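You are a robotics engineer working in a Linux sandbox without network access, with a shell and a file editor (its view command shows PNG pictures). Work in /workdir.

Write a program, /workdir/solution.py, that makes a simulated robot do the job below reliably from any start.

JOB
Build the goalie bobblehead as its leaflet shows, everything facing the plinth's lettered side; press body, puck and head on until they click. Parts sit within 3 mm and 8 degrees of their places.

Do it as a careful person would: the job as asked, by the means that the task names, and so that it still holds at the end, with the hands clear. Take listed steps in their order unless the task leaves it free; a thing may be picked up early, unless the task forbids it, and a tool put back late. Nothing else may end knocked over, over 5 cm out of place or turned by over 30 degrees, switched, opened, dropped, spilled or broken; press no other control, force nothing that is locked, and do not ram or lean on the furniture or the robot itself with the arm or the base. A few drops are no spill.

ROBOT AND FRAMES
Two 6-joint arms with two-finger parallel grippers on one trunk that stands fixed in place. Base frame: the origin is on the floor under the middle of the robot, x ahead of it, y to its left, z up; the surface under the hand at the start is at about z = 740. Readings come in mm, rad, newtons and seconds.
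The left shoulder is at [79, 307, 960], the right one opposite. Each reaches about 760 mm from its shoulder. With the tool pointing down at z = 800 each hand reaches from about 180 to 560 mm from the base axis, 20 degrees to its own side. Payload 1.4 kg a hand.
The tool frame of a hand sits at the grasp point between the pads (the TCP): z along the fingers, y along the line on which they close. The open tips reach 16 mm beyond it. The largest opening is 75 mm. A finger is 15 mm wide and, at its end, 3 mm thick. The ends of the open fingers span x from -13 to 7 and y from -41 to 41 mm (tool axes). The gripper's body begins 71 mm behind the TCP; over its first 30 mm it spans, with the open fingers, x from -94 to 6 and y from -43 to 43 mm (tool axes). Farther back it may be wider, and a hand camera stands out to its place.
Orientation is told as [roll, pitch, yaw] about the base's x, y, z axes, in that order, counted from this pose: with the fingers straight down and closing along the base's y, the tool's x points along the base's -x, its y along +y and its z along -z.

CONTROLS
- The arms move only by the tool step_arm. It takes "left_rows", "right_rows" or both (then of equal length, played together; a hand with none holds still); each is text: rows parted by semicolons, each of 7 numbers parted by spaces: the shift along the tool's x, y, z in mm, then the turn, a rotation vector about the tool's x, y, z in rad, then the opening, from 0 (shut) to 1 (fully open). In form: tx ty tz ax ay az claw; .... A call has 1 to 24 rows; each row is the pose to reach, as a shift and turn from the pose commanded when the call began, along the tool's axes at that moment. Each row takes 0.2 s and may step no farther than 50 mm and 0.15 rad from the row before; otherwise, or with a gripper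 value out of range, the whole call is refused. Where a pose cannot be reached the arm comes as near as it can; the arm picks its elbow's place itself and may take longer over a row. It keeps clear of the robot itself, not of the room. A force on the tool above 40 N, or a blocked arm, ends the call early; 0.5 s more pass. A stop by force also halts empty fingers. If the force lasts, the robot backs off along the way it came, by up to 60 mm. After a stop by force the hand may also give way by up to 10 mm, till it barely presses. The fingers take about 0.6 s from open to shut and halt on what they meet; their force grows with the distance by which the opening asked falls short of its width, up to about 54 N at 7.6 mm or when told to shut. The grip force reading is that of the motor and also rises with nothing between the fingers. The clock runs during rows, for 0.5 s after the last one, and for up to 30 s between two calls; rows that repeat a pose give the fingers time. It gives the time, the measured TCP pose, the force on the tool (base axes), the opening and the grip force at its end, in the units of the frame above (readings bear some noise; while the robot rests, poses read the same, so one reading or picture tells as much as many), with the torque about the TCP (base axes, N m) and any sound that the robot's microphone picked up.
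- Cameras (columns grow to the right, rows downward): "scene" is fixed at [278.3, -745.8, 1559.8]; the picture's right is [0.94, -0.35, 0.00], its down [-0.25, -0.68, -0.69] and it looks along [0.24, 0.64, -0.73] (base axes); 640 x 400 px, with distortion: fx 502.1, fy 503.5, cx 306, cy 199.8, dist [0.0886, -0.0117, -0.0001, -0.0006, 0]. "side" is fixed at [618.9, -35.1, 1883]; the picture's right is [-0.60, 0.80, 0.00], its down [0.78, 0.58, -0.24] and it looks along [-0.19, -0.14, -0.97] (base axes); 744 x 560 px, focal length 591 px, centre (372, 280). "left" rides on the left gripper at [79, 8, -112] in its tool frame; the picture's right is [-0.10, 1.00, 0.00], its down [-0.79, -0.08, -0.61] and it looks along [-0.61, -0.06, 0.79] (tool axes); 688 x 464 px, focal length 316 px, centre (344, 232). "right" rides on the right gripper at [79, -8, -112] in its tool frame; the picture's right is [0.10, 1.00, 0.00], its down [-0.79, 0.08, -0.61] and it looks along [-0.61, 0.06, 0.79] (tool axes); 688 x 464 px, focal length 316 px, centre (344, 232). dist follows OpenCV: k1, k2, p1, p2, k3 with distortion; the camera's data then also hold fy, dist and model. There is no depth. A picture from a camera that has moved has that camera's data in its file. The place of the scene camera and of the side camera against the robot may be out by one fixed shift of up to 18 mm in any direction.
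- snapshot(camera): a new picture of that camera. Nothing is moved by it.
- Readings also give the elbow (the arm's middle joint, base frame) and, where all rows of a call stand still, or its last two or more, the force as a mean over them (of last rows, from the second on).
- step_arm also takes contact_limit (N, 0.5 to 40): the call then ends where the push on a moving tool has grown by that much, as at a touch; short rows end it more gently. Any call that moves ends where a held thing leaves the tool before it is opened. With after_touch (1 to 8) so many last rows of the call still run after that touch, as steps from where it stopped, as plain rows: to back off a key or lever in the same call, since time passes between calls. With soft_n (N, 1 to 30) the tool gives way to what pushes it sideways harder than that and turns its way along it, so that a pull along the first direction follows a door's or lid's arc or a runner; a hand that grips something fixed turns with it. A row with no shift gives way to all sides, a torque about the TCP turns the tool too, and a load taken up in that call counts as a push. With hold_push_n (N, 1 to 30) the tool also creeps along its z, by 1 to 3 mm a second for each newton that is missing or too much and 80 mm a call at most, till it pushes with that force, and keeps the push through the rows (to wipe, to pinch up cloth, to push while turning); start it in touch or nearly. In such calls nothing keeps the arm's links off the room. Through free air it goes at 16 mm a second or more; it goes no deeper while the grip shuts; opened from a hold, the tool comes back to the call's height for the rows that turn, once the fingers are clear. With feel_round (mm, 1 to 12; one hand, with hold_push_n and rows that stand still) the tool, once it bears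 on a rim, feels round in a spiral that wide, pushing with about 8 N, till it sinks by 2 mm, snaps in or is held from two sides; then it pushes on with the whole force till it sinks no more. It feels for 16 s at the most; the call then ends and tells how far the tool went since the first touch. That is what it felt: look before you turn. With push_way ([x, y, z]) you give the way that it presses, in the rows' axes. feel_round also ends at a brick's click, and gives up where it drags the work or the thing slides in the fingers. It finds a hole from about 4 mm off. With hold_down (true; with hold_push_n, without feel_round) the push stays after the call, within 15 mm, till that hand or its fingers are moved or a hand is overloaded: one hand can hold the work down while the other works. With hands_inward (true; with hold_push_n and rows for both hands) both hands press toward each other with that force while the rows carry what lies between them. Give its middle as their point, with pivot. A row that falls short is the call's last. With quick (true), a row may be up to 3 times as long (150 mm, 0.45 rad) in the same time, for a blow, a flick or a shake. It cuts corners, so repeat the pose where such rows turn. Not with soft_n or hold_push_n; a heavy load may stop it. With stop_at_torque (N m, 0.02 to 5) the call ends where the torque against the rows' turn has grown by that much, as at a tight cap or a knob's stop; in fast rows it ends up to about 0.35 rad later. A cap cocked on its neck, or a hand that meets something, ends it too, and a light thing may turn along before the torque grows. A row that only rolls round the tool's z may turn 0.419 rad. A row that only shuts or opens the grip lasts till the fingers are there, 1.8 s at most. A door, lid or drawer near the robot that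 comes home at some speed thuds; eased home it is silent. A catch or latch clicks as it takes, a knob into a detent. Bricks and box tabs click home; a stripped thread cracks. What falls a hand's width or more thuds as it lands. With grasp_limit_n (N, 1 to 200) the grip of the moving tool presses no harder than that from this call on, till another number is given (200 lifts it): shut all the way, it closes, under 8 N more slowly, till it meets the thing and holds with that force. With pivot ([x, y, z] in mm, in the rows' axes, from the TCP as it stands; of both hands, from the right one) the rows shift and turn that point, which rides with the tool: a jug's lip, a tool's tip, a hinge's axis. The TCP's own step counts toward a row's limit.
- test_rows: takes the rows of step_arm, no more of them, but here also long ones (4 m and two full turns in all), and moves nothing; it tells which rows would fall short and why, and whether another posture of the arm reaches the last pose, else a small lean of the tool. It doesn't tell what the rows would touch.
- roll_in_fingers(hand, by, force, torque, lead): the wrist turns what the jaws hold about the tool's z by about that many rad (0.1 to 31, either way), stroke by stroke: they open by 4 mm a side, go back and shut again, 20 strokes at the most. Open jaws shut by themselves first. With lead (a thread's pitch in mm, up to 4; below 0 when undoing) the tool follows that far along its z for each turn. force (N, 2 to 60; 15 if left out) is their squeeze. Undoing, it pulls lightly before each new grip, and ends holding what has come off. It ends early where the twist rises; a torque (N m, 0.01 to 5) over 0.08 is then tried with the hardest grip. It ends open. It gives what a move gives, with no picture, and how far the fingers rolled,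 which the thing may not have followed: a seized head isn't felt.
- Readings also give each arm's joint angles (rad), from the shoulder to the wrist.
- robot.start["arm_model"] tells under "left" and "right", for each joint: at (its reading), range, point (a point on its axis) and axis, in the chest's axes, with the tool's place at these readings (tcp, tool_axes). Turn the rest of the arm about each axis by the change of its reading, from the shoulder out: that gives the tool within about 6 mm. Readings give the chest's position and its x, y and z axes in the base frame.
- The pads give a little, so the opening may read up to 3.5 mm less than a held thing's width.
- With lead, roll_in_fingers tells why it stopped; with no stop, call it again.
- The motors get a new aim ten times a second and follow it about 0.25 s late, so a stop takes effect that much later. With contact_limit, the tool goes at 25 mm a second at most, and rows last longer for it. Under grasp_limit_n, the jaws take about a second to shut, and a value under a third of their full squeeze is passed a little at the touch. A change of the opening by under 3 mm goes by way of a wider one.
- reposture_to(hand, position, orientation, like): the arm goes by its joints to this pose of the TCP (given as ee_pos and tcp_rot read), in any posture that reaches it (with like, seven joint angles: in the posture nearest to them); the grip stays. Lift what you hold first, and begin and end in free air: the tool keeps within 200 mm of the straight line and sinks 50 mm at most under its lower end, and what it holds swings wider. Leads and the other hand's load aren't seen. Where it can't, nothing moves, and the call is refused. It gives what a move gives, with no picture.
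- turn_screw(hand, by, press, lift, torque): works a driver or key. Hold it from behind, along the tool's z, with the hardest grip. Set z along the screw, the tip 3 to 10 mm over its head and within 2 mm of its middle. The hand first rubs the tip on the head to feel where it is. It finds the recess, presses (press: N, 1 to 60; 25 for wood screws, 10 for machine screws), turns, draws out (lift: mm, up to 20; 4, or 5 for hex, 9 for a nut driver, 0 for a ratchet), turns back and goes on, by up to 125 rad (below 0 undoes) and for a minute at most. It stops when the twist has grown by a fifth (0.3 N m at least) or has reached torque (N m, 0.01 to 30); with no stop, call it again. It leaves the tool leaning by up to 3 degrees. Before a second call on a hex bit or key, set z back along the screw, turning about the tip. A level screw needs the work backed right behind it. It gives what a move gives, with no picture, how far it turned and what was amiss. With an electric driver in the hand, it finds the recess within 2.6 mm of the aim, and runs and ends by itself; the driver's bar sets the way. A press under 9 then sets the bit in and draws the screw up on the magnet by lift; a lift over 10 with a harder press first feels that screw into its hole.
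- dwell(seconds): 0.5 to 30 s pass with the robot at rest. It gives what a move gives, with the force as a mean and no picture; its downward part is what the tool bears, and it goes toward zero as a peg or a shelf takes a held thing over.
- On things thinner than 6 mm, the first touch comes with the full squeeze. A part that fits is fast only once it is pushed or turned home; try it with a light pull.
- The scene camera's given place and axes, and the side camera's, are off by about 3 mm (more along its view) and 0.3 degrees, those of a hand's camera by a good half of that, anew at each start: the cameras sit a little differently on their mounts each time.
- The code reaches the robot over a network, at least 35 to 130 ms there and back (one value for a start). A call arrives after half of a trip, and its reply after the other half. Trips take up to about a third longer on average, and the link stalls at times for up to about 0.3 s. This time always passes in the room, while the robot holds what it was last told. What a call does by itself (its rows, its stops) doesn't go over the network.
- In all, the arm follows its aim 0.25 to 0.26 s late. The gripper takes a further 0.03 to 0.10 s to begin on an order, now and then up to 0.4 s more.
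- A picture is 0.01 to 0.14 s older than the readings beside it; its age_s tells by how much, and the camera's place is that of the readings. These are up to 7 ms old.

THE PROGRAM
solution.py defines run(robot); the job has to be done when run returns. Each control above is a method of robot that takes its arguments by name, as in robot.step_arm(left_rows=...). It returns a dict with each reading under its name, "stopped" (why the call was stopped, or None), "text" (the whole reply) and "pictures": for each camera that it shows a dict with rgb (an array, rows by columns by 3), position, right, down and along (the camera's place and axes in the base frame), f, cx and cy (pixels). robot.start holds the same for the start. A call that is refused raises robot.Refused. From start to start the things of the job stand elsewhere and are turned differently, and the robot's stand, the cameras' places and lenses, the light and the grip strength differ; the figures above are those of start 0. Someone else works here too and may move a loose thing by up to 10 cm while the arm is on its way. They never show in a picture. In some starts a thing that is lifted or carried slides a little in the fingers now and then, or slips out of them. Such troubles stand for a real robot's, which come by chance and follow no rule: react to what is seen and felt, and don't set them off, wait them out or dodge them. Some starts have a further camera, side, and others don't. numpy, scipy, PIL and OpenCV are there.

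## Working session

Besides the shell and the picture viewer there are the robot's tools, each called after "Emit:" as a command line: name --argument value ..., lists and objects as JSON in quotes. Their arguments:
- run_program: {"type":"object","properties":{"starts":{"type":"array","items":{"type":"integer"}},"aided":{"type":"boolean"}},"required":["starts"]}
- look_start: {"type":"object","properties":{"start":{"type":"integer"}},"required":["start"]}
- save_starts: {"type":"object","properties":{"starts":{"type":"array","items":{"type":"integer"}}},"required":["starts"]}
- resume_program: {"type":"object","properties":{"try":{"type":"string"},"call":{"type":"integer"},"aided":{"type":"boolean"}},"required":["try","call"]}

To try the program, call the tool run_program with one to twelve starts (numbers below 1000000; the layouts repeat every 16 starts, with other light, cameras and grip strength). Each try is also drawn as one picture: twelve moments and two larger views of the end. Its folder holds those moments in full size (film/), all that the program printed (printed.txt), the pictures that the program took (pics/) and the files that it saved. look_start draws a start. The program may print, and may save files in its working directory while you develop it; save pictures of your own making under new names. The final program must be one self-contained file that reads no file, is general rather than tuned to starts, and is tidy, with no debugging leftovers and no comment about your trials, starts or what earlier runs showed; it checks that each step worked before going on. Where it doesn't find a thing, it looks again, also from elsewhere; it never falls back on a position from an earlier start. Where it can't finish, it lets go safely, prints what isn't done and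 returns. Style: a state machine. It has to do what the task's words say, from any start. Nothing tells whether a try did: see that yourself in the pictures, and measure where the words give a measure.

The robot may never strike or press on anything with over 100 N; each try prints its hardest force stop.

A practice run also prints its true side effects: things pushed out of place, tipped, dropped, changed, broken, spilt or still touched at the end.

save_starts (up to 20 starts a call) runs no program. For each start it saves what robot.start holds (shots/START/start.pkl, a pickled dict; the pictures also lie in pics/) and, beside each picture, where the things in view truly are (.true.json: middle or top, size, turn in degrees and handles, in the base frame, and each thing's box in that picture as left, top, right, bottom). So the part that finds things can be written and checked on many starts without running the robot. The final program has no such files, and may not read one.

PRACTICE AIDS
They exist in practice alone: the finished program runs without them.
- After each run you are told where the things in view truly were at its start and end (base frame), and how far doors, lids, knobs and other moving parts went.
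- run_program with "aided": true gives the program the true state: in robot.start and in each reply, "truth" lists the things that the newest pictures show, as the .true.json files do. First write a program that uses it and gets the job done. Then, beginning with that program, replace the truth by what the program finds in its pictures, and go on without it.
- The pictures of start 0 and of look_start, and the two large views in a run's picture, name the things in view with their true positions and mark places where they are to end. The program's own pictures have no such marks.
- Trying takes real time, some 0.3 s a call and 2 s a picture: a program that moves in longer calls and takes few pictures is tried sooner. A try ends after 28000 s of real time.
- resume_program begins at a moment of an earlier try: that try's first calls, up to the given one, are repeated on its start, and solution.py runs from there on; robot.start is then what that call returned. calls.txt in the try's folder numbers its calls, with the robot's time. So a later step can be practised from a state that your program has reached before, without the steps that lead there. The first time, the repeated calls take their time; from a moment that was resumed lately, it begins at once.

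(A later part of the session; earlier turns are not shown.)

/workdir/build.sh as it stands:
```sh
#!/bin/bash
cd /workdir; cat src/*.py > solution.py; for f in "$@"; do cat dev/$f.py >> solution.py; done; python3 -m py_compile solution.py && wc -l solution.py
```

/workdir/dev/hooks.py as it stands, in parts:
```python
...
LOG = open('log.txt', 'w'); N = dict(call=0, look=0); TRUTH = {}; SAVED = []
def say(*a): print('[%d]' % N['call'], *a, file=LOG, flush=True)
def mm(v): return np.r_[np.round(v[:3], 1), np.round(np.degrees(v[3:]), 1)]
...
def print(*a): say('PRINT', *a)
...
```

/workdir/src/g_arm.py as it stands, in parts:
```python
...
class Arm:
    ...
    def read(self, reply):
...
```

```bash
cd /workdir && cat src/f_belief.py src/g_arm.py src/h_room.py src/i_plan.py
```

```text
# ---------------------------------------------------------------- what is believed to be where

SIDES = {'left': 1, 'right': -1}
FREE = 1e4


def doubt(across, up, tilt, yaw):
    return np.array([across, across, up, tilt, tilt, yaw])


class Belief:
    """A Kalman filter over a tree of frames: foot, arm, hand and camera of each side, and the things.

    A frame's six unknowns are a small motion in its own axes; an arm's are the errors of its joints.
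    The hand's frame holds what those errors do not explain, which fades as the arm moves on.
    """
    JOINT_DOUBT = np.array([0.02, 0.015, 0.015, 0.03, 0.035, 0.035])
    HAND_DOUBT = doubt(1.0, 1.0, 0.005, 0.005)

    def __init__(self, arms):
        names = [side + end for side in SIDES for end in (' foot', ' arm', '', ' camera')] + list(SHAPES)
        self.block = {name: slice(6 * i, 6 * i + 6) for i, name in enumerate(names)}
        self.P, self.total = np.zeros((6 * len(names),) * 2), np.zeros(6 * len(names))
        self.joints, self.errors, self.parent, self.local, self.axes = {}, {}, {}, {}, {}
        for side, sign in SIDES.items():
            mount = shift(79.2, 7.8 * sign, -112.3) @ turn('z', np.pi / 2 + 0.0972 * sign) @ turn('x', -0.6592)
            self.put(side + ' foot', 'world', arms[side].foot @ turn('y', -0.012), doubt(4, 1.5, 0.012, 0))
            self.put(side + ' arm', side + ' foot', np.eye(4), self.JOINT_DOUBT)
            self.put(side, side + ' arm', np.eye(4), self.HAND_DOUBT)
            self.put(side + ' camera', side, mount, doubt(1.3, 2.2, 0.004, 0.004))
            self.joints[side], self.errors[side] = arms[side].q, np.array([0, 0.005, 0.003, 0.02, 0, 0])
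            self.bend(side)

    def bend(self, side):
        q = self.joints[side] + self.errors[side]
        self.local[side + ' arm'], self.axes[side + ' arm'] = LINKAGE.forward(q), LINKAGE.jacobian(q)

    def locate(self, name):
        """A frame's pose in the world, and how it moves in its own axes with each unknown."""
        if name == 'world':
            return np.eye(4), np.zeros((6, len(self.P)))
        T, above = self.locate(self.parent[name])
        motion = adjoint(inv(self.local[name])) @ above
        motion[:, self.block[name]] = self.axes.get(name, np.eye(6))
        return T @ self.local[name], motion

    def between(self, base, name):
        (A, a), (B, b) = self.locate(base), self.locate(name)
        return inv(A) @ B, b - adjoint(inv(B) @ A) @ a

    def pose(self, name, base='world'):
        return self.between(base, name)[0]

    def spread(self, name, base):
        motion = self.between(base, name)[1]
        return motion @ self.P @ motion.T

    def scene(self, base, names):
        return [(SHAPES[name], self.pose(name, base)) for name in names]

    def things(self):
        return [name for name in SHAPES if name in self.parent]

    def root(self, name):
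        return self.root(self.parent[name]) if self.parent[name] in SHAPES else name

    def family(self, name):
        """A thing and all that sits on it."""
        return [name] + [member for other in self.things() if self.parent[other] == name for member in self.family(other)]

    def posture(self, side, hand):
        """The joint readings at which a hand truly has these poses."""
        q = LINKAGE.inverse(inv(self.local[side + ' foot']) @ hand @ inv(self.local[side]))
        return q - self.errors[side] - LINKAGE.sag(q)

    def spheres(self, side, q, hand):
        centres, radii = LINKAGE.spheres(q + self.errors[side] + LINKAGE.sag(q), hand)
        return apply(self.local[side + ' foot'], centres), radii

    def loosen(self, name, sigma, frame=np.eye(4)):
        """Adds doubt to a frame's pose, told about another frame whose pose in its axes is given."""
        self.P[self.block[name], self.block[name]] += adjoint(frame) * np.square(sigma) @ adjoint(frame).T

    def put(self, name, parent, T, sigma):
        self.parent[name], self.local[name] = parent, T
        self.P[self.block[name]] = self.P[:, self.block[name]] = 0
        self.loosen(name, sigma)

    def attach(self, name, parent):
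        change = np.eye(len(self.P))
        self.local[name], change[self.block[name]] = self.between(parent, name)
        self.parent[name], self.P = parent, change @ self.P @ change.T

    def arm_moved(self, side, joints):
        keep = np.exp(-np.abs(joints - self.joints[side]).sum() / 1.5 - 0.01)
        self.joints[side], self.local[side] = joints, twist(keep * untwist(self.local[side]))
        self.P[self.block[side]] *= keep
        self.P[:, self.block[side]] *= keep
        self.loosen(side, self.HAND_DOUBT * np.sqrt(1 - keep ** 2))
        self.bend(side)

    def moved(self, x=0.0, P=None):
        """A copy, with the unknowns changed by x."""
        other, x = copy.copy(self), x + np.zeros(len(self.P))
        other.P, other.total = (self.P if P is None else P).copy(), self.total + x
        other.parent, other.joints, other.axes = dict(self.parent), dict(self.joints), {}
        other.errors = {side: q + x[self.block[side + ' arm']] for side, q in self.errors.items()}
        other.local = {name: T @ twist(x[self.block[name]]) for name, T in self.local.items()}
        for side in SIDES:
            other.bend(side)
        return other

    def weigh(self, A, weight, miss):
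        """The most likely unknowns x and their covariance, given that A x should come to miss."""
        P = np.linalg.solve(np.eye(len(self.P)) + self.P @ (A.T * weight) @ A, self.P)
        return P @ (A.T * weight) @ miss, (P + P.T) / 2

    def told(self, name, base, T, sigma, frame=np.eye(4)):
        """The belief after learning a frame's pose against another, to sigma along the axes of `frame`."""
        now, A = self.between(base, name)
        into = adjoint(inv(frame))
        return self.moved(*self.weigh(into @ A, 1 / np.square(sigma), into @ untwist(inv(now) @ T)))

    def fitted(self, view, camera, outlines, guess, sigmas):
        """The belief after laying outlines on a picture's edges, and the share of each that lies on one."""
        x, P, shares = guess.total - self.total, self.P, {}
        for sigma in sigmas:
            trial, rows = self.moved(x), {}
            for name, edges in outlines(trial).items():
                if len(edges.uv) > 8:
                    T, motion = trial.between(camera, name)
                    miss, merit = match(view, edges, sigma)
                    A = pixel_jacobian(view, T, edges.points, edges.normal) @ motion
                    rows[name] = A, miss + A @ x, merit * 70 / max(len(miss), 40), merit
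            if not rows:
                break
            A, miss, weight, _ = map(np.concatenate, zip(*rows.values()))
            for _ in range(4):
                x, P = self.weigh(A, weight / (1 + ((miss - A @ x) / (0.5 * sigma)) ** 2), miss)
            shares = {name: np.mean((np.abs(miss - A @ x) < 0.8) & (merit > 0.1))
                      for name, (A, miss, _, merit) in rows.items()}
        return self.moved(x, P), shares


# ---------------------------------------------------------------- driving an arm

class Arm:
    """Drives one arm. Its joints are soft and stick, so a command leads each moving joint by its lag."""
    LAG = np.array([0.007, 0.024, 0.013, 0.018, 0.015, 0.015])
    PLAY = np.array([3.3, 1.6, 0.2, 0.5, 1.1, 1.4]) / 1000
    YIELD = np.array([13, 13.2, 13.3, 72, 82, 62]) / 1e6    # rad for each N mm

    def __init__(self, robot, side):
        model, chest = robot.start['arm_model'][side], np.array(robot.start['chest position'], float)
        self.robot, self.side, self.opening = robot, side, WIDEST
        self.foot = shift(*(chest + np.array(model['point'][0]) * [1, 1, 0]))
        self.command = LINKAGE.inverse(inv(self.foot) @ pose(chest + model['tcp'], np.transpose(model['tool_axes'])))
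        self.q, self.play, self.lag = self.command, np.zeros(6), np.array([-self.LAG, self.LAG])
        self.heard, self.listener = '', lambda: None
        self.read(robot.start)

    def read(self, reply):
        roll, pitch, yaw = reply[self.side + '_tcp_rot']
        tool = shift(*reply[self.side + '_ee_pos']) @ turn('z', yaw) @ turn('y', pitch) @ turn('x', roll) @ FINGERS_DOWN
        before, self.q = self.q, LINKAGE.inverse(inv(self.foot) @ tool)
        self.reply, self.width = reply, reply[self.side + '_width']
        far = np.abs(self.q - before) > 0.03
        self.play = np.where(far, self.q - self.command, self.play + before - self.q).clip(-self.PLAY, self.PLAY)
        self.heard += reply['text']
        self.listener()

    @property
    def joints(self):
        """The readings, less the gears' play and with the give under the hand's weight."""
        return self.q + self.play + LINKAGE.sag(self.q)

    def send(self, commands, **options):
        """Plays joint commands, one to a row; a step that is too long for a row is split."""
        path = [self.command]
        for q in commands:
            step = untwist(inv(LINKAGE.forward(path[-1])) @ LINKAGE.forward(q))
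            rows = int(max(np.linalg.norm(step[:3]) / 42, np.linalg.norm(step[3:]) / 0.13)) + 1
            path += list(np.linspace(path[-1], q, rows + 1)[1:])
        for i in range(1, len(path), 24):
            steps = inv(LINKAGE.forward(self.command)) @ LINKAGE.forward(path[i:i + 24])
            rows = ';'.join(' '.join(f'{v:.5f}' for v in (*untwist(T), self.opening / WIDEST)) for T in steps)
            reply = self.robot.step_arm(**{self.side + '_rows': rows}, **options)
            self.command = path[i:i + 24][-1]
            self.read(reply)
            if reply['stopped']:
                self.regain()
                raise Trouble(f'the {self.side} arm was stopped: {reply["stopped"]}')

    def regain(self):
        """After a stop the commanded pose is unknown; this sets it to where the arm stands."""
        self.command = self.q
        position, orientation = (self.reply[self.side + key] for key in ('_ee_pos', '_tcp_rot'))
        with contextlib.suppress(self.robot.Refused):
            self.read(self.robot.reposture_to(hand=self.side, position=position, orientation=orientation))

    def drive(self, rows, lead):
        """Passes through postures, a row each, and learns the lags from where the joints come to rest."""
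        commands, start = [], self.q
        for a, b in zip([start, *rows], rows):
            lead = np.clip(lead + 10 * (b - a), *self.lag)
            commands.append(b + lead)
        self.send(commands + commands[-1:] * 2)
        short = rows[-1] - self.q
        stuck = np.abs(self.q - start) < 0.0004
        for lag, sign in zip(self.lag, (-1, 1)):
            lag += np.where(lead == lag, 0.6 * short + 0.002 * sign * stuck, 0).clip(-0.02, 0.02)
            lag[:] = sign * np.clip(sign * lag, 0.1 * self.LAG, 3 * self.LAG)

    def follow(self, way, pace):
        """Goes along a line of postures, easing in and out, at up to `pace` mm a row."""
        way = np.array([self.q, *way])
        T = LINKAGE.forward(way)
        turns = Rotation.from_matrix((inv(T[:-1]) @ T[1:])[:, :3, :3]).magnitude()
        gone = np.r_[0, np.cumsum(np.maximum(np.linalg.norm(np.diff(T[:, :3, 3], axis=0), axis=1), 300 * turns))]
        t = np.linspace(0, 1, int(1.7 * gone[-1] / pace) + 3)[1:]
        t = gone[-1] * (t - 0.7 * np.sin(2 * np.pi * t) / (2 * np.pi))
        self.drive(np.transpose([np.interp(t, gone, q) for q in way.T]), np.clip(self.command - self.q, *self.lag) / 2)

    def nudge(self, step):
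        """Turns some joints a little; the others are unloaded, so that their friction holds them."""
        self.drive([self.q + step], np.select([step < 0, step > 0], list(self.lag), self.lag.mean(0)))

    def relax(self):
        neutral = self.q + self.lag.mean(0)
        self.send([(self.command + neutral) / 2, neutral, neutral])

    def fingers(self, opening):
        if opening != self.opening:
            self.opening = opening
            self.send([self.q + self.lag.mean(0)] * 4)


# ---------------------------------------------------------------- keeping clear of things

PARK = {side: np.array([0.6 * sign, -0.35, 1.9, 1.2, 0, 0]) for side, sign in SIDES.items()}
OTHER = {'left': 'right', 'right': 'left'}
STAND = Shape(box(GREY, (0, 0, 860), (152, 425, 32)) + rod(GREY, (-30, 0, 890), (-30, 0, 1600), 40))


class Ground:
    """Where the table was seen bare. What hides it elsewhere is taken for an obstacle.

    Among the parts and near the robot such an obstacle is taken to be low; farther off it may be
    the leaflet, so there it rises steeply from its edge.
    """
    CELL, CORNER, CELLS = 10.0, np.array([0.0, -1000.0, TABLE]), (110, 200, 50)

    def __init__(self, belief, views):
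        self.cells = self.CORNER + self.CELL * np.moveaxis(np.indices((*self.CELLS[:2], 1))[..., 0], 0, -1)
        bare = np.zeros(self.CELLS[:2], bool)
        for view, camera in views:
            uv = view.project(apply(inv(camera), self.cells))
            bare |= view.shows(uv) & (sample(blur(view.odds[..., -1], 1.2), uv) > 0.5)
        bare = ndimage.binary_erosion(ndimage.binary_closing(bare))
        scene = belief.scene('world', belief.things())
        for shape, T in scene:
            bare |= shape.distance(apply(inv(T), self.cells)) < 45 + 0.5 * shape.high[2]
        corners = np.vstack([apply(T, shape.corners) for shape, T in scene])[:, :2]
        ring = 300 * turn('z', np.arange(16) * np.pi / 8)[:, :2, 0]
        near = np.vstack([corners] + [belief.pose(side + ' foot')[:2, 3] + ring for side in SIDES])
        self.inside = Delaunay(near).find_simplex(self.cells[..., :2]) >= 0
        slope = 2.7 * self.CELL * ndimage.distance_transform_edt(~bare & ~self.inside)
        self.height = np.where(bare, -1, np.where(self.inside, 55, np.clip(slope, 55, 280)))
        self.height[self.cells[..., 0] < 170] = -1
        self.free = self.CELL * ndimage.distance_transform_edt(self.CELL * np.arange(self.CELLS[2]) > self.height[..., None])

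    def distance(self, points):
        cells = np.moveaxis((points - self.CORNER) / self.CELL, -1, 0)
        return ndimage.map_coordinates(self.free, cells, order=1, mode='nearest')

    def spots(self, scene):
        """Places on the table with room around them to set a part down."""
        spots = self.cells[::4, ::4][self.inside[::4, ::4]]
        room = np.min([self.distance(spots)] + [shape.distance(apply(inv(T), spots)) for shape, T in scene], axis=0)
        return spots[(room > 62) & (spots[:, 0] > 280)]


def cargo_spheres(shape, T):
    """Spheres that fill a part's bounding box."""
    counts = np.ceil((shape.high - shape.low) / 16).astype(int)
    cell = (shape.high - shape.low) / counts
    centres = apply(T, shape.low + cell * (np.array(list(np.ndindex(*counts))) + 0.5))
    return np.c_[centres, np.full(len(centres), 0.4 * np.linalg.norm(cell))]


class Room:
    """All that one arm has to keep clear of."""
    LEVERS = np.array([500, 500, 400, 250, 200, 100])

    def __init__(self, belief, ground, side, ignored=(), parked=False):
        self.belief, self.ground, self.side = belief, ground, side
        self.scene = belief.scene('world', [name for name in belief.things() if name not in ignored])
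        centres, radii = belief.spheres(OTHER[side], (PARK if parked else belief.joints)[OTHER[side]], hand_spheres(WIDEST))
        self.other = centres[radii > 12], radii[radii > 12] + 20

    def clearance(self, q, hand):
        """The least gap at each posture; parts of the hand count as bigger the farther they are from its tips."""
        hand = hand + np.c_[0 * hand[:, :3], 0.04 * np.linalg.norm(hand[:, :3], axis=1)]
        centres, radii = self.belief.spheres(self.side, q, hand)
        gaps = [centres[..., 2] - TABLE - radii, STAND.distance(centres, radii)]
        gaps += [shape.distance(apply(inv(T), centres), radii) for shape, T in self.scene]
        if self.ground:
            gaps.append(self.ground.distance(centres) - radii)
        big = centres[:, radii > 12]
        apart = (cdist(big.reshape(-1, 3), self.other[0]) - self.other[1]).min(1).reshape(len(big), -1)
        return np.minimum(np.min(gaps, axis=(0, 2)), (apart - radii[radii > 12]).min(1))

    def route(self, start, goal, hand):
        """Postures from start to goal, by way of raised ones where that keeps clearer."""
        ends = self.clearance(np.array([start, goal]), hand)

        def raised(q):
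            T = LINKAGE.forward(q)
            inward = -unit(T[:3, 3] * [1, 1, 0])
            Q = LINKAGE.inverse(np.array([shift(*(UP * up + inward * back)) @ T
                                          for up in (0, 50, 110, 180) for back in (0, 60, 140)][1:]))
            return [q, *Q[LINKAGE.margin(Q) > 0.02], np.r_[q[0], PARK[self.side][1:]]]

        def length(a, b):
            return np.linalg.norm((b - a) * self.LEVERS)

        def cost(a, b, least):
            gap = self.clearance(np.linspace(a, b, int(length(a, b) / 18) + 2), hand)
            return length(a, b) * (1 + np.mean(np.maximum(0, 35 - gap) ** 2) / 60) + 1e5 * max(0, least - gap.min())

        least = np.minimum(ends - 2, 8)
        firsts = [(cost(start, a, least[0]), a) for a in raised(start)]
        lasts = [(cost(b, goal, least[1]), b) for b in raised(goal)]
        best, way = 2e4, None
        for (first, a), (last, b) in sorted(itertools.product(firsts, lasts),
                                            key=lambda pair: pair[0][0] + pair[1][0] + length(pair[0][1], pair[1][1])):
            if first + last + length(a, b) >= best:
                break
            total = first + last + cost(a, b, least.min())
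            if total < best:
                best, way = total, [*np.linspace(start, a, 8)[1:], *np.linspace(a, b, 16)[1:], *np.linspace(b, goal, 8)[1:]]
        if way is None:
            raise Trouble(f'the {self.side} arm finds no clear way')
        return way


# ---------------------------------------------------------------- choosing grips

# A hold: the point between the pads, the lean of the closing line, the sides to come from, the spot of
# the pads that meets the point, the width there, the opening before and after, and its drawback.
Hold = namedtuple('Hold', 'centre lean spins pad width opening cost')
Grip = namedtuple('Grip', 'hand width opening way gate cost')
Leg = namedtuple('Leg', 'part side grip start seat cost swept')
ROUND = np.arange(24) * np.pi / 12
PITCHES = (0.1, 0.25, 0.4, 0.55, 0.7, 0.85, 1.0, 1.1, 1.2, 1.28, 1.35, 1.42)
HOLDS = {
    'backdrop': [Hold((0, 0, z), 0, (0, np.pi), (-2, 0, 3), 72, WIDEST, cost) for z, cost in ((50, 0), (65, 0.5), (80, 1.5))]
    + [Hold((0, 0, 84), 0, (0,), (2, 0, 11), 72, WIDEST, 4)],
    'body': [Hold((0, -2, 66), 0, (0, np.pi), (-2, 0, 6), 58.6, WIDEST, 0),
             Hold((0, 0, 81), 0, (0, np.pi), (-2, 0, 6), 48.8, WIDEST, 1)],
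    'stick': [Hold((-15 - (z - 12) * np.tan(SHAFT_LEAN), 0, z), -SHAFT_LEAN, (0, np.pi), (0, 0, 8), 6, 24, cost)
              for z, cost in ((54, 0), (70, 1))],
    'puck': [Hold((0, 0, 6), 0, (0,), (3, 0, 13), 18, 32, 0)],
    'head': [Hold((0, 1, 43), 0, [spin], (-2, 0, 4), 47 + 6 * np.sin(spin) ** 2, WIDEST, 0) for spin in ROUND]}


@functools.lru_cache(None)
def grips(name):
    """The grips on a part. Each comes in along `way`; its fingers are clear of the part `gate` mm before."""
    shape, found = SHAPES[name], []
    for hold in HOLDS[name]:
        for spin, pitch in itertools.product(hold.spins, PITCHES):
            facing = shift(*hold.centre) @ turn('y', hold.lean) @ turn('z', np.pi / 2 + spin)
            hand = facing @ turn('y', -pitch) @ FINGERS_DOWN @ shift(*-np.array(hold.pad))
            way = facing[:3, 0] if name == 'backdrop' else hand[:3, 2]
            spheres = hand_spheres(hold.opening)
            centres, radii = apply(hand, spheres[:, :3]), spheres[:, 3]
            passing = centres - np.arange(0, 90, 4.0)[:, None, None] * way
            gap = shape.distance(passing, radii).min(1)
            if gap.min() > min(4, (hold.opening - hold.width) / 2 - 0.6):
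                gate = 4.0 * np.flatnonzero(gap < (hold.opening - hold.width) / 2 + 3).max(initial=3) + 6
                found.append(Grip(hand, hold.width, hold.opening, way, gate, hold.cost + 6 * (pitch - 0.45) ** 2))
    return found


def backed(grip, distance):
    return shift(*(-distance * grip.way)) @ grip.hand


def strain(q):
    """How much worse than an easy one each posture is; infinite where it is out of reach."""
    margin = LINKAGE.margin(q)
    return np.where(margin > 0.07, 30 * np.maximum(0, 0.35 - margin) ** 2 + 0.5 * q[..., 4] ** 2
                    + 2 * np.maximum(0, 1.2 - q[..., 2]) ** 2, np.inf)


def plan_leg(belief, ground, name, ignored=(), vacate=None):
    """The first leg of the cheapest way to a part's seat; between legs the part stands on the table.

    With `vacate`, spheres that another way sweeps, the first leg ends on the table and clear of them.
    """
    seat, spins = SEATS[name], turn('z', ROUND if name == 'puck' else ROUND[:1])
    starts, goals = belief.pose(name) @ spins, belief.pose('plinth') @ seat.pose @ spins
    if seat.base != 'plinth':
        goals = goals @ SEATS[seat.base].pose
    rooms = {side: Room(belief, ground, side, [name, *ignored], parked=True) for side in SIDES}
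    spots = ground.spots(rooms['left'].scene)[:0 if name in IN_REST else None]
    if vacate is not None:
        low = vacate[vacate[:, 2] - vacate[:, 3] < TABLE + SHAPES[name].high[2] + 25]
        spots = spots[(cdist(spots[:, :2], low[:, :2]) - low[:, 3]).min(1, initial=99) > 55]
    poses = np.concatenate([starts, goals, stand(spots[:, :1], spots[:, 1:2], heading(goals[0]) + ROUND[::2]).reshape(-1, 4, 4)])
    ends = np.arange(len(starts), len(starts) + len(goals))
    options = list(itertools.product(SIDES, grips(name)))
    cost = np.transpose([grip.cost / 2 + strain(belief.posture(side, poses @ grip.hand)) for side, grip in options])
    cost[ends] *= 2
    postures = {}
    for _ in range(2000):
        total, path = cheapest(cost, len(starts), ends, vacate is None)
        if total == np.inf:
            break
        if all(pair in postures for pair in path):
            (start, k), (end, _) = path[:2]
            swept = [belief.spheres(options[k][0], postures[i, k], hand_spheres(options[k][1].opening)) for i, k in path]
            swept = np.vstack([np.c_[centres.reshape(-1, 3), np.tile(radii, len(centres))] for centres, radii in swept])
            goal = seat._replace(pose=seat.pose @ spins[end - ends[0]]) if end in ends else Seat('world', poses[end], 0, False)
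            return Leg(name, *options[k], poses[start], goal, total, swept)
        for i, k in set(path) - set(postures):
            side, grip = options[k]
            hands = [poses[i] @ backed(grip, d) for d in np.linspace(0, grip.gate + 25, 4)]
            q = postures[i, k] = belief.posture(side, np.array(hands + [shift(z=z) @ hands[0] for z in (15, 35)]))
            gap = rooms[side].clearance(q, hand_spheres(grip.opening)).min()
            cost[i, k] += np.inf if gap < 0 or LINKAGE.margin(q).min() < 0.04 else max(0, 14 - gap) ** 2 / 25
    return None


def cheapest(cost, starts, ends, direct):
    """The best chain of up to three legs in a table of costs (poses by grips), as pairs of pose and grip."""
    poses, options = (np.arange(n) for n in cost.shape)
    reached, trail, best = np.where(poses < starts, 0, np.inf), [], (np.inf, [])
    for legs in range(3):
        origin = (reached[:, None] + cost).argmin(0)
        held = reached[origin] + cost[origin, options] + 12
        if held.min() >= best[0]:
            break
        choice = (held + cost).argmin(1)
        reached = held[choice] + cost[poses, choice]
        trail.append((origin, choice))
        end, path = ends[reached[ends].argmin()], []
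        total = reached[end] if legs or direct else np.inf
        for origin, choice in trail[::-1]:
            path = [(origin[choice[end]], choice[end]), (end, choice[end])] + path
            end = path[0][0]
        best = min(best, (total, path))
        reached[:ends[-1] + 1] = np.inf
    return best


def in_the_way(belief, ground, leg, name, movable):
    """The movable part that spoils the way of another, if any, and the room that this way needs."""
    ideal = plan_leg(belief, ground, name, movable) if movable else None
    if not ideal or (leg and leg.cost < ideal.cost + 4):
        return None, None
    gaps = [shape.distance(apply(inv(T), ideal.swept[:, :3]), ideal.swept[:, 3]).min() for shape, T in belief.scene('world', movable)]
    return movable[np.argmin(gaps)], ideal.swept
```

```bash
cd /workdir && cat src/j_sight.py src/k_skills.py src/l_job.py; cat dev/lib2.py dev/dry.py dev/looks.py log.sh
```

```text
# ---------------------------------------------------------------- finding things

# A first sieve: circles (height, radius) about a thing's upright axis and the paints that should show on them.
BARE = -1
PROBES = {'plinth': [(16, 8, [GLOSS]), (14, 26, [GLOSS]), (9, 78, [BARE])],
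          'rest': [(45, 14, [PURPLE]), (87, 2, [GREEN]), (40, 75, [BARE])],
          'body': [(76, 7, [PURPLE, WHITE]), (80, 12, [PURPLE, GREEN]), (28, 8, [WHITE, GREEN, GREY]), (40, 52, [BARE])],
          'head': [(48, 10, [PURPLE]), (32, 18, [PURPLE, WHITE]), (32, 52, [BARE])],
          'puck': [(5, 3, [BLACK]), (5, 17, [BARE]), (5, 26, [BARE])]}
Sight = namedtuple('Sight', 'side joints view')


def sieve(view, camera, name):
    """The likeliest places on the table for a thing, by the colours in a picture: (promise, x, y)."""
    cells = np.stack(np.meshgrid(np.arange(170, 860, 5.0), np.arange(-800, 650, 5.0), TABLE), -1)[:, :, 0]
    promise = np.min([np.linalg.norm(cells[..., :2] - [60, 300 * sign], axis=-1) for sign in SIDES.values()], axis=0) < 800
    for height, radius, paints in PROBES[name]:
        centre = apply(inv(camera), cells + height * UP)
        odds = blur(view.odds[..., paints].sum(-1).clip(0, 1) * view.clear, 0.7)
        reach = radius * view.f / centre[..., 2:].clip(50)
        circle = [sample(odds, view.project(centre) + reach * way) for way in turn('z', ROUND[::2])[:, :2, 0]]
        promise = promise * np.mean(circle, axis=0) * view.shows(view.project(centre))
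    peaks = (promise == ndimage.maximum_filter(promise, 13)) & (promise > 0.02)
    return sorted(zip(promise[peaks], *cells[peaks][:, :2].T), reverse=True)[:3]


def seek(belief, view, camera, name, rounds=2):
    """Searches for a thing with all that sits on it. Returns how well it shows, and the belief so guided."""
    family = belief.family(name)
    others = belief.scene(camera, [other for other in belief.things() if other not in family])
    for _ in range(rounds):
        group = belief.scene(camera, family)
        score, T = Finder(view, group, belief.spread(name, camera), others).search(group)
        belief = belief.told(name, camera, T, doubt(2, 2, 0.03, 0.03))
    return score, belief


def fit(prior, guess, view, camera, names):
    """The belief after fitting these things and all that sits on them, and the share of edges found."""
    shown = [member for name in names for member in prior.family(name)]
    everything = shown + [name for name in prior.things() if name not in shown]

    def outlines(trial):
        scene = trial.scene(camera, everything)
        return {name: outline(view, scene, i) for i, name in enumerate(shown)}

    return prior.fitted(view, camera, outlines, guess, (2.5, 2, 1.5, 1, 1))


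def recognise(belief, view, camera, name, poses, across):
    """Tries a loose thing at each of these poses. Returns the best score and the belief that goes with it."""
    pivot = shift(x=IN_REST['backdrop'].pose[0, 3] * (name == 'rest'))
    trials = []
    for T in poses:
        prior = belief.moved()
        prior.put(name, 'world', T, doubt(across, 0, 0, 0))
        prior.loosen(name, doubt(0, 0, 0, 0.2 * (name != 'puck')), pivot)
        trials.append((*seek(prior, view, camera, name, 1), prior))
    results = []
    for _, guess, prior in sorted(trials, key=lambda trial: -trial[0])[:4]:
        prior.put(name, 'world', guess.pose(name), doubt(30, 0, 0, 0.3 * (name != 'puck')))
        guess = prior.told(name, camera, guess.pose(name, camera), doubt(3, 3, 0.05, 0.1))
        fitted, shares = fit(prior, seek(guess, view, camera, name, 1)[1], view, camera, [name])
        results.append(((seek(fitted, view, camera, name, 1)[0] + np.mean([*shares.values()] or 0)) / 2, fitted))
    return max(results, key=lambda result: result[0])


def turned(name, x, y):
    """Poses of a thing at a place on the table, facing all ways."""
    yaws = ROUND[:1] if name == 'puck' else np.arange(16) * np.pi / 8
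    return stand(x, y, yaws) @ shift(x=-IN_REST['backdrop'].pose[0, 3] * (name == 'rest'))


# ---------------------------------------------------------------- moving by sight

SUBSETS = np.array(list(itertools.product((0.0, 1.0), repeat=6)))[1:]
LANDING_NOISE = np.array([3.0, 3.5, 2.5, 2.5, 2.5, 2.5]) / 1000


class Skills:
    """The robot's senses and motions, all by way of one belief."""

    def __init__(self, robot):
        self.robot, self.ground, self.tint = robot, None, dict.fromkeys(SIDES)
        self.arms = {side: Arm(robot, side) for side in SIDES}
        self.belief = Belief(self.arms)
        for arm in self.arms.values():
            arm.listener = lambda arm=arm: self.belief.arm_moved(arm.side, arm.joints)
            arm.listener()

    def held(self, arm):
        return [name for name in self.belief.things() if self.belief.parent[name] == arm.side]

    def calibrate(self, arm):
        """Learns how a camera sits on its hand from the fingers in its picture."""
        camera, view = arm.side + ' camera', View(self.robot.snapshot(camera=arm.side)['pictures'][arm.side])
        self.belief, _ = self.belief.fitted(
            view, camera, lambda trial: {arm.side: finger_outline(view, trial.pose(arm.side, camera), arm.width)},
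            self.belief, (9, 8, 6, 4, 3, 2, 1.5, 1, 1))

    def picture(self, arm):
        view = View(self.robot.snapshot(camera=arm.side)['pictures'][arm.side], self.tint[arm.side])
        view.hide_hand(self.belief.local[arm.side + ' camera'], arm.width)
        return view

    def look(self, arm, *names, view=None):
        """Updates the belief from a picture of these things, which may have been shifted or have slid."""
        view, camera, prior = view or self.picture(arm), arm.side + ' camera', self.belief.moved()
        guess, roots = prior, [prior.root(name) for name in names if name in SHAPES]
        for name in roots:
            held = prior.parent[name] in SIDES
            jolt = (doubt(3, 3, 0.12, 0.12) if held else doubt(12, 0, 0, 0.2)) * [1, 1, 1, 1, 1, name != 'puck']
            frame = shift(*inv(prior.local[name])[:3, 3] * held)
            jolted = guess.moved()
            jolted.loosen(name, jolt, frame)
            (score, guess), (other, jolted) = (seek(b, view, camera, name) for b in (guess, jolted))
            if other > score + 0.06:
                prior.loosen(name, jolt, frame)
                score, guess = other, jolted
            if score < 0.25:
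                raise Trouble(f'the {name} is not seen where it was')
        self.belief, shares = fit(prior, guess, view, camera, roots)
        return shares

    def travel(self, arm, goal):
        """Takes an arm to a posture by a way that is clear, with the other arm out of the way."""
        if goal is not PARK[arm.side]:
            self.park(self.arms[OTHER[arm.side]])
        held = self.held(arm)
        hand = np.vstack([hand_spheres(arm.width)] + [cargo_spheres(*thing) for thing in self.belief.scene(arm.side, held)])
        arm.follow(Room(self.belief, self.ground, arm.side, held).route(arm.q, goal, hand), 40)

    def park(self, arm):
        if np.abs(arm.q - PARK[arm.side]).max() > 0.1:
            self.travel(arm, PARK[arm.side])

    def approach(self, name):
        """Brings a free hand's camera near a thing. Returns that arm."""
        middle = apply(self.belief.pose(name), SHAPES[name].middle)
        azimuth, pitch = (a.ravel() for a in np.meshgrid(ROUND, np.arange(0.2, 1.2, 0.15)))
        hands = shift(*middle) @ turn('z', azimuth) @ turn('y', -pitch) @ FINGERS_DOWN @ shift(-10, 0, -125)
        others = [other for other in self.belief.things() if other not in self.belief.family(self.belief.root(name))]
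        options = []
        for side, arm in self.arms.items():
            q = self.belief.posture(side, hands)
            gap = Room(self.belief, self.ground, side, self.held(arm), parked=True).clearance(q, hand_spheres(WIDEST))
            eyes = (hands @ self.belief.local[side + ' camera'])[:, None, :3, 3]
            sight = middle + np.linspace(0.05, 0.9, 12)[:, None] * (eyes - middle)
            free = np.min([shape.distance(apply(inv(T), sight)) for shape, T in self.belief.scene('world', others)], (0, 2))
            cost = (strain(q) + 4 * (pitch - 0.6) ** 2 + np.maximum(0, 45 - gap) ** 2 / 60 + np.maximum(0, 30 - free) / 8
                    + 6 * len(self.held(arm)) + (np.abs(arm.q - PARK[side]).max() < 0.1))
            options.append((cost.min(), side, q[cost.argmin()]))
        cost, side, q = min(options)
        if cost > 40:
            raise Trouble(f'no camera gets near the {name}')
        self.travel(self.arms[side], q)
        return self.arms[side]

    def slide(self, arm, hand, pace=12):
        """Takes the hand to a pose along a straight line."""
        start = self.belief.pose(arm.side)
        step = untwist(inv(start) @ hand)
        way = self.belief.posture(arm.side, np.array([start @ twist(t * step) for t in np.linspace(0, 1, 9)]))
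        if LINKAGE.margin(way).min() < -0.01:
            raise Trouble(f'the {arm.side} hand cannot reach its goal')
        arm.follow(way[1:] - np.linspace(way[0] - arm.q, 0, 9)[1:], pace)

    def miss(self, arm, point, goal):
        """The motion, in its own axes, that takes a frame that rides with the hand to its goal."""
        return untwist(inv(self.belief.pose(arm.side) @ point) @ goal)

    def steer(self, arm, point, goal, scale):
        """Nudges such a frame till its scaled miss is under 1, each time by the few joints that promise most.

        Returns whether it was there from the first.
        """
        for nudges in range(12):
            miss = scale @ self.miss(arm, point, goal)
            if np.abs(miss).max() < 1 + 0.07 * nudges:
                break
            J = scale @ adjoint(inv(point)) @ LINKAGE.jacobian(arm.q)
            steps = np.linalg.pinv(J * SUBSETS[:, None]) @ miss * SUBSETS
            left = ((steps @ J.T - miss) ** 2).sum(1) + 0.5 * SUBSETS @ ((J * LANDING_NOISE) ** 2).sum(0).clip(0, 6)
            step = steps[left.argmin()]
            arm.nudge(step + np.where(step != 0, arm.play + np.sign(step) * arm.PLAY, 0))
        return nudges == 0

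    def press(self, arm, part, goal, force):
        """Draws a held part toward its goal and pushes it down there with about that force."""
        point = self.belief.local[part]
        J = adjoint(inv(point)) @ LINKAGE.jacobian(arm.q)
        step = np.linalg.solve(J, self.miss(arm, point, goal))
        command = arm.q + step + np.clip(3 * step, *arm.lag) - force * J[2] * arm.YIELD
        arm.send([*np.linspace(arm.command, command, 6)[1:], command])


# ---------------------------------------------------------------- the job

OVERVIEW = np.array([0.0, -0.3, 1.72, 1.48, 0, 0])
DITHER = [(0, 0), (0, 0), (0, -1), (0, 1), (1, 0), (-1, 0), (0, -2), (0, 2)]


class Job(Skills):
    """The state machine. Each state is a method that does its step, checks it and returns the next state."""

    def __init__(self, robot):
        super().__init__(robot)
        self.todo, self.leg, self.leads = list(SEATS), None, {}
        self.troubles, self.attempts = 0, 0

    def run(self):
        state = self.start
        while state:
            try:
                state = state()
            except (Trouble, self.robot.Refused) as trouble:
                print(f'{state.__name__}: {trouble}')
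                self.troubles += 1
                state = self.recover if self.troubles < 8 else None

    @property
    def arm(self):
        return self.arms[self.leg.side]

    @property
    def holding(self):
        return bool(self.leg and self.held(self.arm))

    def mouth(self, height=0.0):
        """The part's pose when it is that high over the mouth of its seat."""
        seat = self.leg.seat
        return self.belief.pose(seat.base) @ seat.pose @ shift(z=seat.depth + height)

    def height(self):
        return (inv(self.mouth()) @ self.belief.pose(self.leg.part))[2, 3]

    def start(self):
        for arm in self.arms.values():
            self.park(arm)
            self.calibrate(arm)
        return self.survey

    def survey(self):
        """Looks over the whole table, for the things and for what else stands on it."""
        sights = []
        for side, arm in self.arms.items():
            for azimuth in () if self.held(arm) else (0.45, -0.1, -0.65):
                self.travel(arm, OVERVIEW + [SIDES[side] * azimuth, 0, 0, 0, 0, 0])
                sights.append(Sight(side, arm.joints, self.picture(arm)))
                self.tint[side] = np.median([sight.view.tint for sight in sights if sight.side == side], axis=0)
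        self.find_things(sights)
        self.inspect('plinth')
        return self.carry if self.holding else self.choose

    def inspect(self, name):
        """Looks at a thing from near by; one that was only seen from afar is tried facing all ways."""
        root = self.belief.root(name)
        arm = self.approach(name)
        if root not in self.leads:
            return self.look(arm, name)
        place = (self.belief.pose(root) @ inv(turned(root, 0, 0)[0]))[:2, 3]
        score, belief = recognise(self.belief, self.picture(arm), arm.side + ' camera', root, turned(root, *place), 15)
        if score < 0.42:
            raise Trouble(f'the {root} is not where it seemed to be')
        self.belief = belief
        del self.leads[root]

    def choose(self):
        """Plans the next leg: of the leaflet's next part, or of a later one that stands in its way."""
        if not self.todo:
            return self.finish
        part, self.attempts = self.todo[0], 0
        self.inspect(part)
        leg = plan_leg(self.belief, self.ground, part)
        blocker, swept = in_the_way(self.belief, self.ground, leg, part, [n for n in self.todo[1:] if n in ('body', 'head')])
        if blocker:
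            self.inspect(blocker)
            leg = plan_leg(self.belief, self.ground, blocker, vacate=swept) or leg
        if not leg:
            raise Trouble(f'no grip brings the {part} to its place')
        self.leg = leg
        if part == 'puck' == leg.part:
            self.belief.put(part, 'world', leg.start, doubt(2, 0, 0, 0))
        return self.reach

    def reach(self):
        arm, grip, part = self.arm, self.leg.grip, self.leg.part
        arm.fingers(grip.opening)
        self.travel(arm, self.belief.posture(arm.side, self.belief.pose(part) @ backed(grip, grip.gate + 25)))
        self.look(arm, part)
        self.slide(arm, self.belief.pose(part) @ backed(grip, grip.gate))
        scale = np.diag(1 / np.array([2, min(1.2, (grip.opening - grip.width) / 6), 2, 0.02, 0.04, 0.02]))
        for distance in (grip.gate, 0):
            self.look(arm, part)
            self.steer(arm, np.eye(4), self.belief.pose(part) @ backed(grip, distance), scale)
            if distance:
                self.slide(arm, self.belief.pose(part) @ grip.hand, 8)
        return self.grasp

    def check_grip(self):
        width = self.leg.grip.width
        if not max(width - 7, 2) < self.arm.width < width + 7:
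            raise Trouble(f'the {self.leg.part} is not in the fingers')

    def grasp(self):
        arm, part = self.arm, self.leg.part
        arm.fingers(0)
        self.check_grip()
        self.belief.attach(part, arm.side)
        self.belief.loosen(part, [0.7, 1.5, 0.7, 0.03, 0.03, 0.03 * (part != 'puck')], inv(self.belief.local[part]))
        self.slide(arm, shift(z=35) @ self.belief.pose(arm.side))
        self.check_grip()
        self.look(arm, part)
        return self.carry

    def carry(self):
        """Brings the part to where the camera sees both it and all of its base."""
        arm, leg = self.arm, self.leg
        back = shift(*(-45 * leg.grip.way * [1, 1, 0] + 35 * UP))
        self.travel(arm, self.belief.posture(arm.side, self.mouth() @ back @ self.belief.pose(arm.side, leg.part)))
        self.check_grip()
        self.look(arm, leg.part, leg.seat.base)
        return self.align

    def align(self):
        """Steers the part to where a turn of the shoulder alone lowers it into its seat."""
        arm, part, seat = self.arm, self.leg.part, self.leg.seat
        self.slide(arm, self.mouth(12) @ self.belief.pose(arm.side, part))
        across = 0.4 if seat.depth else 4.0
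        scale = np.diag(1 / doubt(across, 2, 0.03, across / SHAPES[part].high[0]))
        for _ in range(4):
            self.check_grip()
            self.look(arm, part, seat.base)
            point = self.belief.local[part]
            arc = (adjoint(inv(point)) @ LINKAGE.jacobian(arm.q))[:3, 1]
            scale[:2, 2] = -arc[:2] / arc[2] / across
            if self.steer(arm, point, self.mouth() @ shift(*(5 * arc / arc[2] + [*DITHER[self.attempts], 0])), scale):
                break
        return self.insert

    def insert(self):
        arm, part, seat = self.arm, self.leg.part, self.leg.seat
        arm.heard = ''
        command = arm.q + arm.lag.mean(0)
        command[1] = arm.q[1] + arm.lag[1, 1]
        lever = abs((adjoint(inv(self.belief.local[part])) @ LINKAGE.jacobian(arm.q))[2, 1])
        for _ in range(5):
            command[1] += (self.height() + 2.5) / lever
            arm.send([command] * 2)
            if self.height() < -1.5:
                break
        for force in (2, 9, 14, 19, 24) if seat.clicks else (2, 5) if seat.depth else ():
            self.press(arm, part, self.mouth(-seat.depth), force)
            sunk = -self.height() - 0.25 * force
            if 'snap' in arm.heard or sunk < seat.depth / 2 - 1 and force > 2:
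                break
        arm.relax()
        self.check_grip()
        if 'snap' in arm.heard or self.height() < 2.5 - seat.depth:
            return self.release
        self.attempts += 1
        if self.attempts == len(DITHER):
            raise Trouble(f'the {part} does not go into its seat')
        self.slide(arm, shift(z=14 - self.height()) @ self.belief.pose(arm.side))
        return self.align

    def back_off(self):
        arm, grip = self.arm, self.leg.grip
        arm.fingers(grip.opening)
        self.slide(arm, self.belief.pose(arm.side) @ inv(grip.hand) @ backed(grip, grip.gate + 25))

    def release(self):
        part, seat = self.leg.part, self.leg.seat
        spin = part != 'puck'
        self.belief.put(part, seat.base, seat.pose, doubt(0.7, 0.5, 0.03, 0.03 * spin) if seat.depth else doubt(5, 0, 0, 0.1 * spin))
        self.back_off()
        return self.verify if seat.depth else self.choose

    def verify(self):
        """Measures where the part has come to sit."""
        arm, part, seat = self.arm, self.leg.part, self.leg.seat
        view, camera = self.picture(arm), arm.side + ' camera'
        self.look(arm, part, view=view)
        prior = self.belief.moved()
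        prior.put(part, seat.base, seat.pose, doubt(2, 4, 0.06, 0.06 * (part != 'puck')))
        score, guess = seek(prior, view, camera, part)
        found, _ = fit(prior, guess, view, camera, [self.belief.root(part)])
        off = untwist(inv(seat.pose) @ found.local[part])
        print(f'{part}: {np.linalg.norm(off[:3]):.1f} mm and {np.degrees(np.linalg.norm(off[3:])):.1f} degrees from its place', score, off.round(2))
        self.todo.remove(part)
        return self.choose

    def recover(self):
        if self.holding:
            return None
        if self.leg and self.arm.opening < WIDEST:
            self.back_off()
        return self.survey

    def finish(self):
        for arm in self.arms.values():
            self.park(arm)


def run(robot):
    Job(robot).run()
import sys,pickle,json,glob,os,time
from PIL import Image
for f in sorted(glob.glob('/workdir/src/*.py')): exec(compile(open(f).read(),f,'exec'))
np.set_printoptions(linewidth=200,suppress=True,precision=2)
_s=open('/workdir/dev/lib.py').read(); exec(_s[_s.index('def tile'):_s.index('def coarse')])
def truth_poses(things):
    W={}
    for t in things:
        for w,n,off,dy in(('bobblehead plinth','plinth',(0,0),0),('goalie body','body',(0,5.5),0),('bear head','head',(0,2),-90),('backdrop board','backdrop',(0,0),0),('goalie stick','stick',(5.5,0),0),('tiny puck','puck',(0,0),0)):
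            if w in t['name']: W[n]=shift(*t['centre'][:2],t['foot_top_z'][0])@turn('z',np.radians(t['yaw']+dy))@shift(*off)
    return W
def layout(s):
    W=truth_poses([t for f in glob.glob(f'/workdir/shots/{s}/pics/*.true.json') for t in json.load(open(f))['things']])
    W.setdefault('plinth',stand(605,-150,-np.pi/2)); W['rest']=W['backdrop']@inv(IN_REST['backdrop'].pose); return W
class Fake:
    def __init__(s,n): s.start=pickle.load(open(f'/workdir/shots/{n}/start.pkl','rb'))
def load_look(run,n):
    d=sorted(glob.glob('/workdir/runs/%s*'%run))[-1]; v,rgb,tint,side,w,names=pickle.load(open(d+'/look%03d.pkl'%n,'rb'))
    b=Belief.__new__(Belief); b.__dict__.update(v); view=View(dict(rgb=rgb,f=316.1,cx=344,cy=232),tint); view.hide_hand(b.local[side+' camera'],w); return b,view,side,names
exec(open('/workdir/dev/lib2.py').read())
for s in map(int,sys.argv[1:]):
    W=layout(s); r=Fake(s); arms={k:Arm(r,k) for k in SIDES}; b=Belief(arms)
    for k,sg in SIDES.items(): b.arm_moved(k,PARK[k])
    for n,T in W.items(): b.put(n,'world',T,doubt(1,1,.01,.01))
    class V:
        def project(s,p): return p[...,:2]
        def shows(s,uv):
            p=apply(inv(W['plinth']),np.dstack([uv,0*uv[...,0]])); return (uv[...,0]>220)&~((p[...,1]>125)&(abs(p[...,0])<260))&(p[...,0]>-330)
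        colour=np.zeros((5,5,3),np.float32)
    g=Ground(b,[(V(),np.eye(4))]); out=[]; t0=time.time()
    todo=list(SEATS)
    for _ in range(14):
        if not todo: break
        n=todo[0]; leg=plan_leg(b,g,n); blk,sw=in_the_way(b,g,leg,n,[m for m in todo[1:] if m in('body','head')])
        if blk: leg=plan_leg(b,g,blk,vacate=sw) or leg
        if not leg: out.append('FAIL '+n); b.put(n,SEATS[n].base,SEATS[n].pose,doubt(1,1,.01,.01)); todo.pop(0); continue
        H=leg.grip.hand; end=b.pose(leg.seat.base)@leg.seat.pose; q=[b.posture(leg.side,T@H) for T in(leg.start,end)]; fin=leg.seat.base!='world'
        out.append('%s:%s z%.0f p%.2f c%.0f'%(leg.part[:4],leg.side[0],H[2,3],np.arccos(-H[2,2]),leg.cost)+('' if fin else '>(%.0f,%.0f)'%tuple(end[:2,3])))
        b.put(leg.part,leg.seat.base,leg.seat.pose,doubt(1,1,.01,.01))
        if fin: todo.pop(0)
    print(s,'%.0fs'%(time.time()-t0),'|'.join(out),flush=True)
import sys,glob,cv2,numpy as np
d=sorted(glob.glob('/workdir/runs/%s*'%sys.argv[1]))[-1]; ns=[]
for a in sys.argv[2:]:
    lo,*hi=map(int,a.split('-')); ns+=range(lo,(hi or [lo])[0]+1)
ims=[i for i in(cv2.imread(d+'/look%03d.jpg'%n) for n in ns) if i is not None]; n=len(ims); cols=min(n,3 if n<=6 else 4 if n<=12 else 6); s=480 if n<=6 else 380 if n<=12 else 270
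W=np.zeros((s*((n+cols-1)//cols),s*cols,3),np.uint8)
for j,i in enumerate(ims): W[j//cols*s:j//cols*s+s,j%cols*s:j%cols*s+s]=cv2.resize(i,(s,s),interpolation=cv2.INTER_AREA)
cv2.imwrite('/tmp/looks.png',W)
#!/bin/bash
# log.sh [run-glob] : the log of the newest (or given) run
cd /workdir; d=$(ls -d runs/${1:-*}* | tail -1); echo $d; grep -v '^ *[~^]*$' $d/log.txt | sed 's/  */ /g; s/\[ /[/g; s/ \]/]/g' | cut -c1-${2:-230}
```

```bash
cd /workdir && python3 - <<'E'
s=open('dev/hooks.py').read()
s=s.replace("def say(*a): print('[%d]' % N['call'], *a, file=LOG, flush=True)","def say(*a): LOG.write('[%d] ' % N['call'] + ' '.join(map(str, a)) + '\\n'); LOG.flush()")
open('dev/hooks.py','w').write(s)
E
./build.sh hooks aided; pip list 2>/dev/null | grep -i -E "flake|lint"
```

```text
1561 solution.py
```

Emit:
run_program --starts '[1]' --aided true

```text
start 1: the program ran to its end; ended at 313 s after 254 calls; force stops 0; side effects: bh board is still touched; picture: runs/013_start1/film.png
truly, at the start (base frame, mm): backdrop board middle [477.0, -394.0, 791.0], turned -84.0 degrees; goalie stick middle [466.0, -292.0, 787.0], turned -84.0 degrees; goalie body middle [326.0, -311.0, 786.0], turned 169.0 degrees; tiny puck middle [475.0, -49.0, 745.0], turned -39.0 degrees; polar bear head middle [419.0, -519.0, 772.0], turned 25.0 degrees; neck spring middle [325.0, -317.0, 855.0], turned to -0.0 degrees (shut 0.0, open 10.0); bobblehead plinth middle [455.0, -150.0, 752.0], turned -90.0 degrees; small sage tin middle [-85.0, -612.0, 768.0], turned 180.0 degrees; small cherry jar middle [-85.0, -522.0, 773.0], turned 180.0 degrees; yellow button cap middle [430.0, 170.0, 749.0], turned -90.0 degrees; battery cover middle [510.0, 150.0, 758.0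], turned -90.0 degrees; blue battery middle [430.0, 238.0, 765.0], turned -90.0 degrees; slotted rest middle [472.0, -347.0, 748.0], turned -84.0 degrees; blue battery middle [495.0, 238.0, 765.0], turned -90.0 degrees; mini ginger ale can middle [-185.0, -522.0, 784.0], turned 180.0 degrees; thumb nut middle [430.0, 300.0, 747.0], turned -90.0 degrees
truly, at the end (base frame, mm): backdrop board middle [500.0, -160.0, 803.0], turned -89.0 degrees; goalie stick middle [465.0, -292.0, 787.0], turned -84.0 degrees; goalie body middle [326.0, -311.0, 786.0], turned 169.0 degrees; tiny puck middle [475.0, -49.0, 745.0], turned -39.0 degrees; polar bear head middle [419.0, -519.0, 772.0], turned 25.0 degrees; bobblehead plinth middle [460.0, -162.0, 752.0], turned -90.0 degrees; slotted rest middle [471.0, -347.0, 748.0], turned -84.0 degrees; neck spring middle [325.0, -317.0, 855.0], turned to -0.0 degrees (shut 0.0, open 10.0); goalie bobblehead leaflet middle [683.0, -322.0, 873.0], turned -98.0 degrees; battery cover middle [510.0, 150.0, 758.0], turned -90.0 degrees; yellow button cap middle [430.0, 170.0, 749.0], turned -90.0 degrees; goal light base middle [470.0, 487.0, 769.0], turned -90.0 degrees; thumb nut middle [430.0, 300.0, 747.0], turned -90.0 degrees; blue battery middle [430.0, 238.0, 765.0], turned -90.0 degrees; blue battery middle [495.0, 238.0, 765.0], turned -90.0 degrees; thumb nut middle [495.0, 300.0, 747.0], turned -90.0 degrees
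truly, parts that move: neck spring turns from 0 (shut) to 10 (open) degrees: -0 at the start, -0 to -0 on the way, -0 at the end
```

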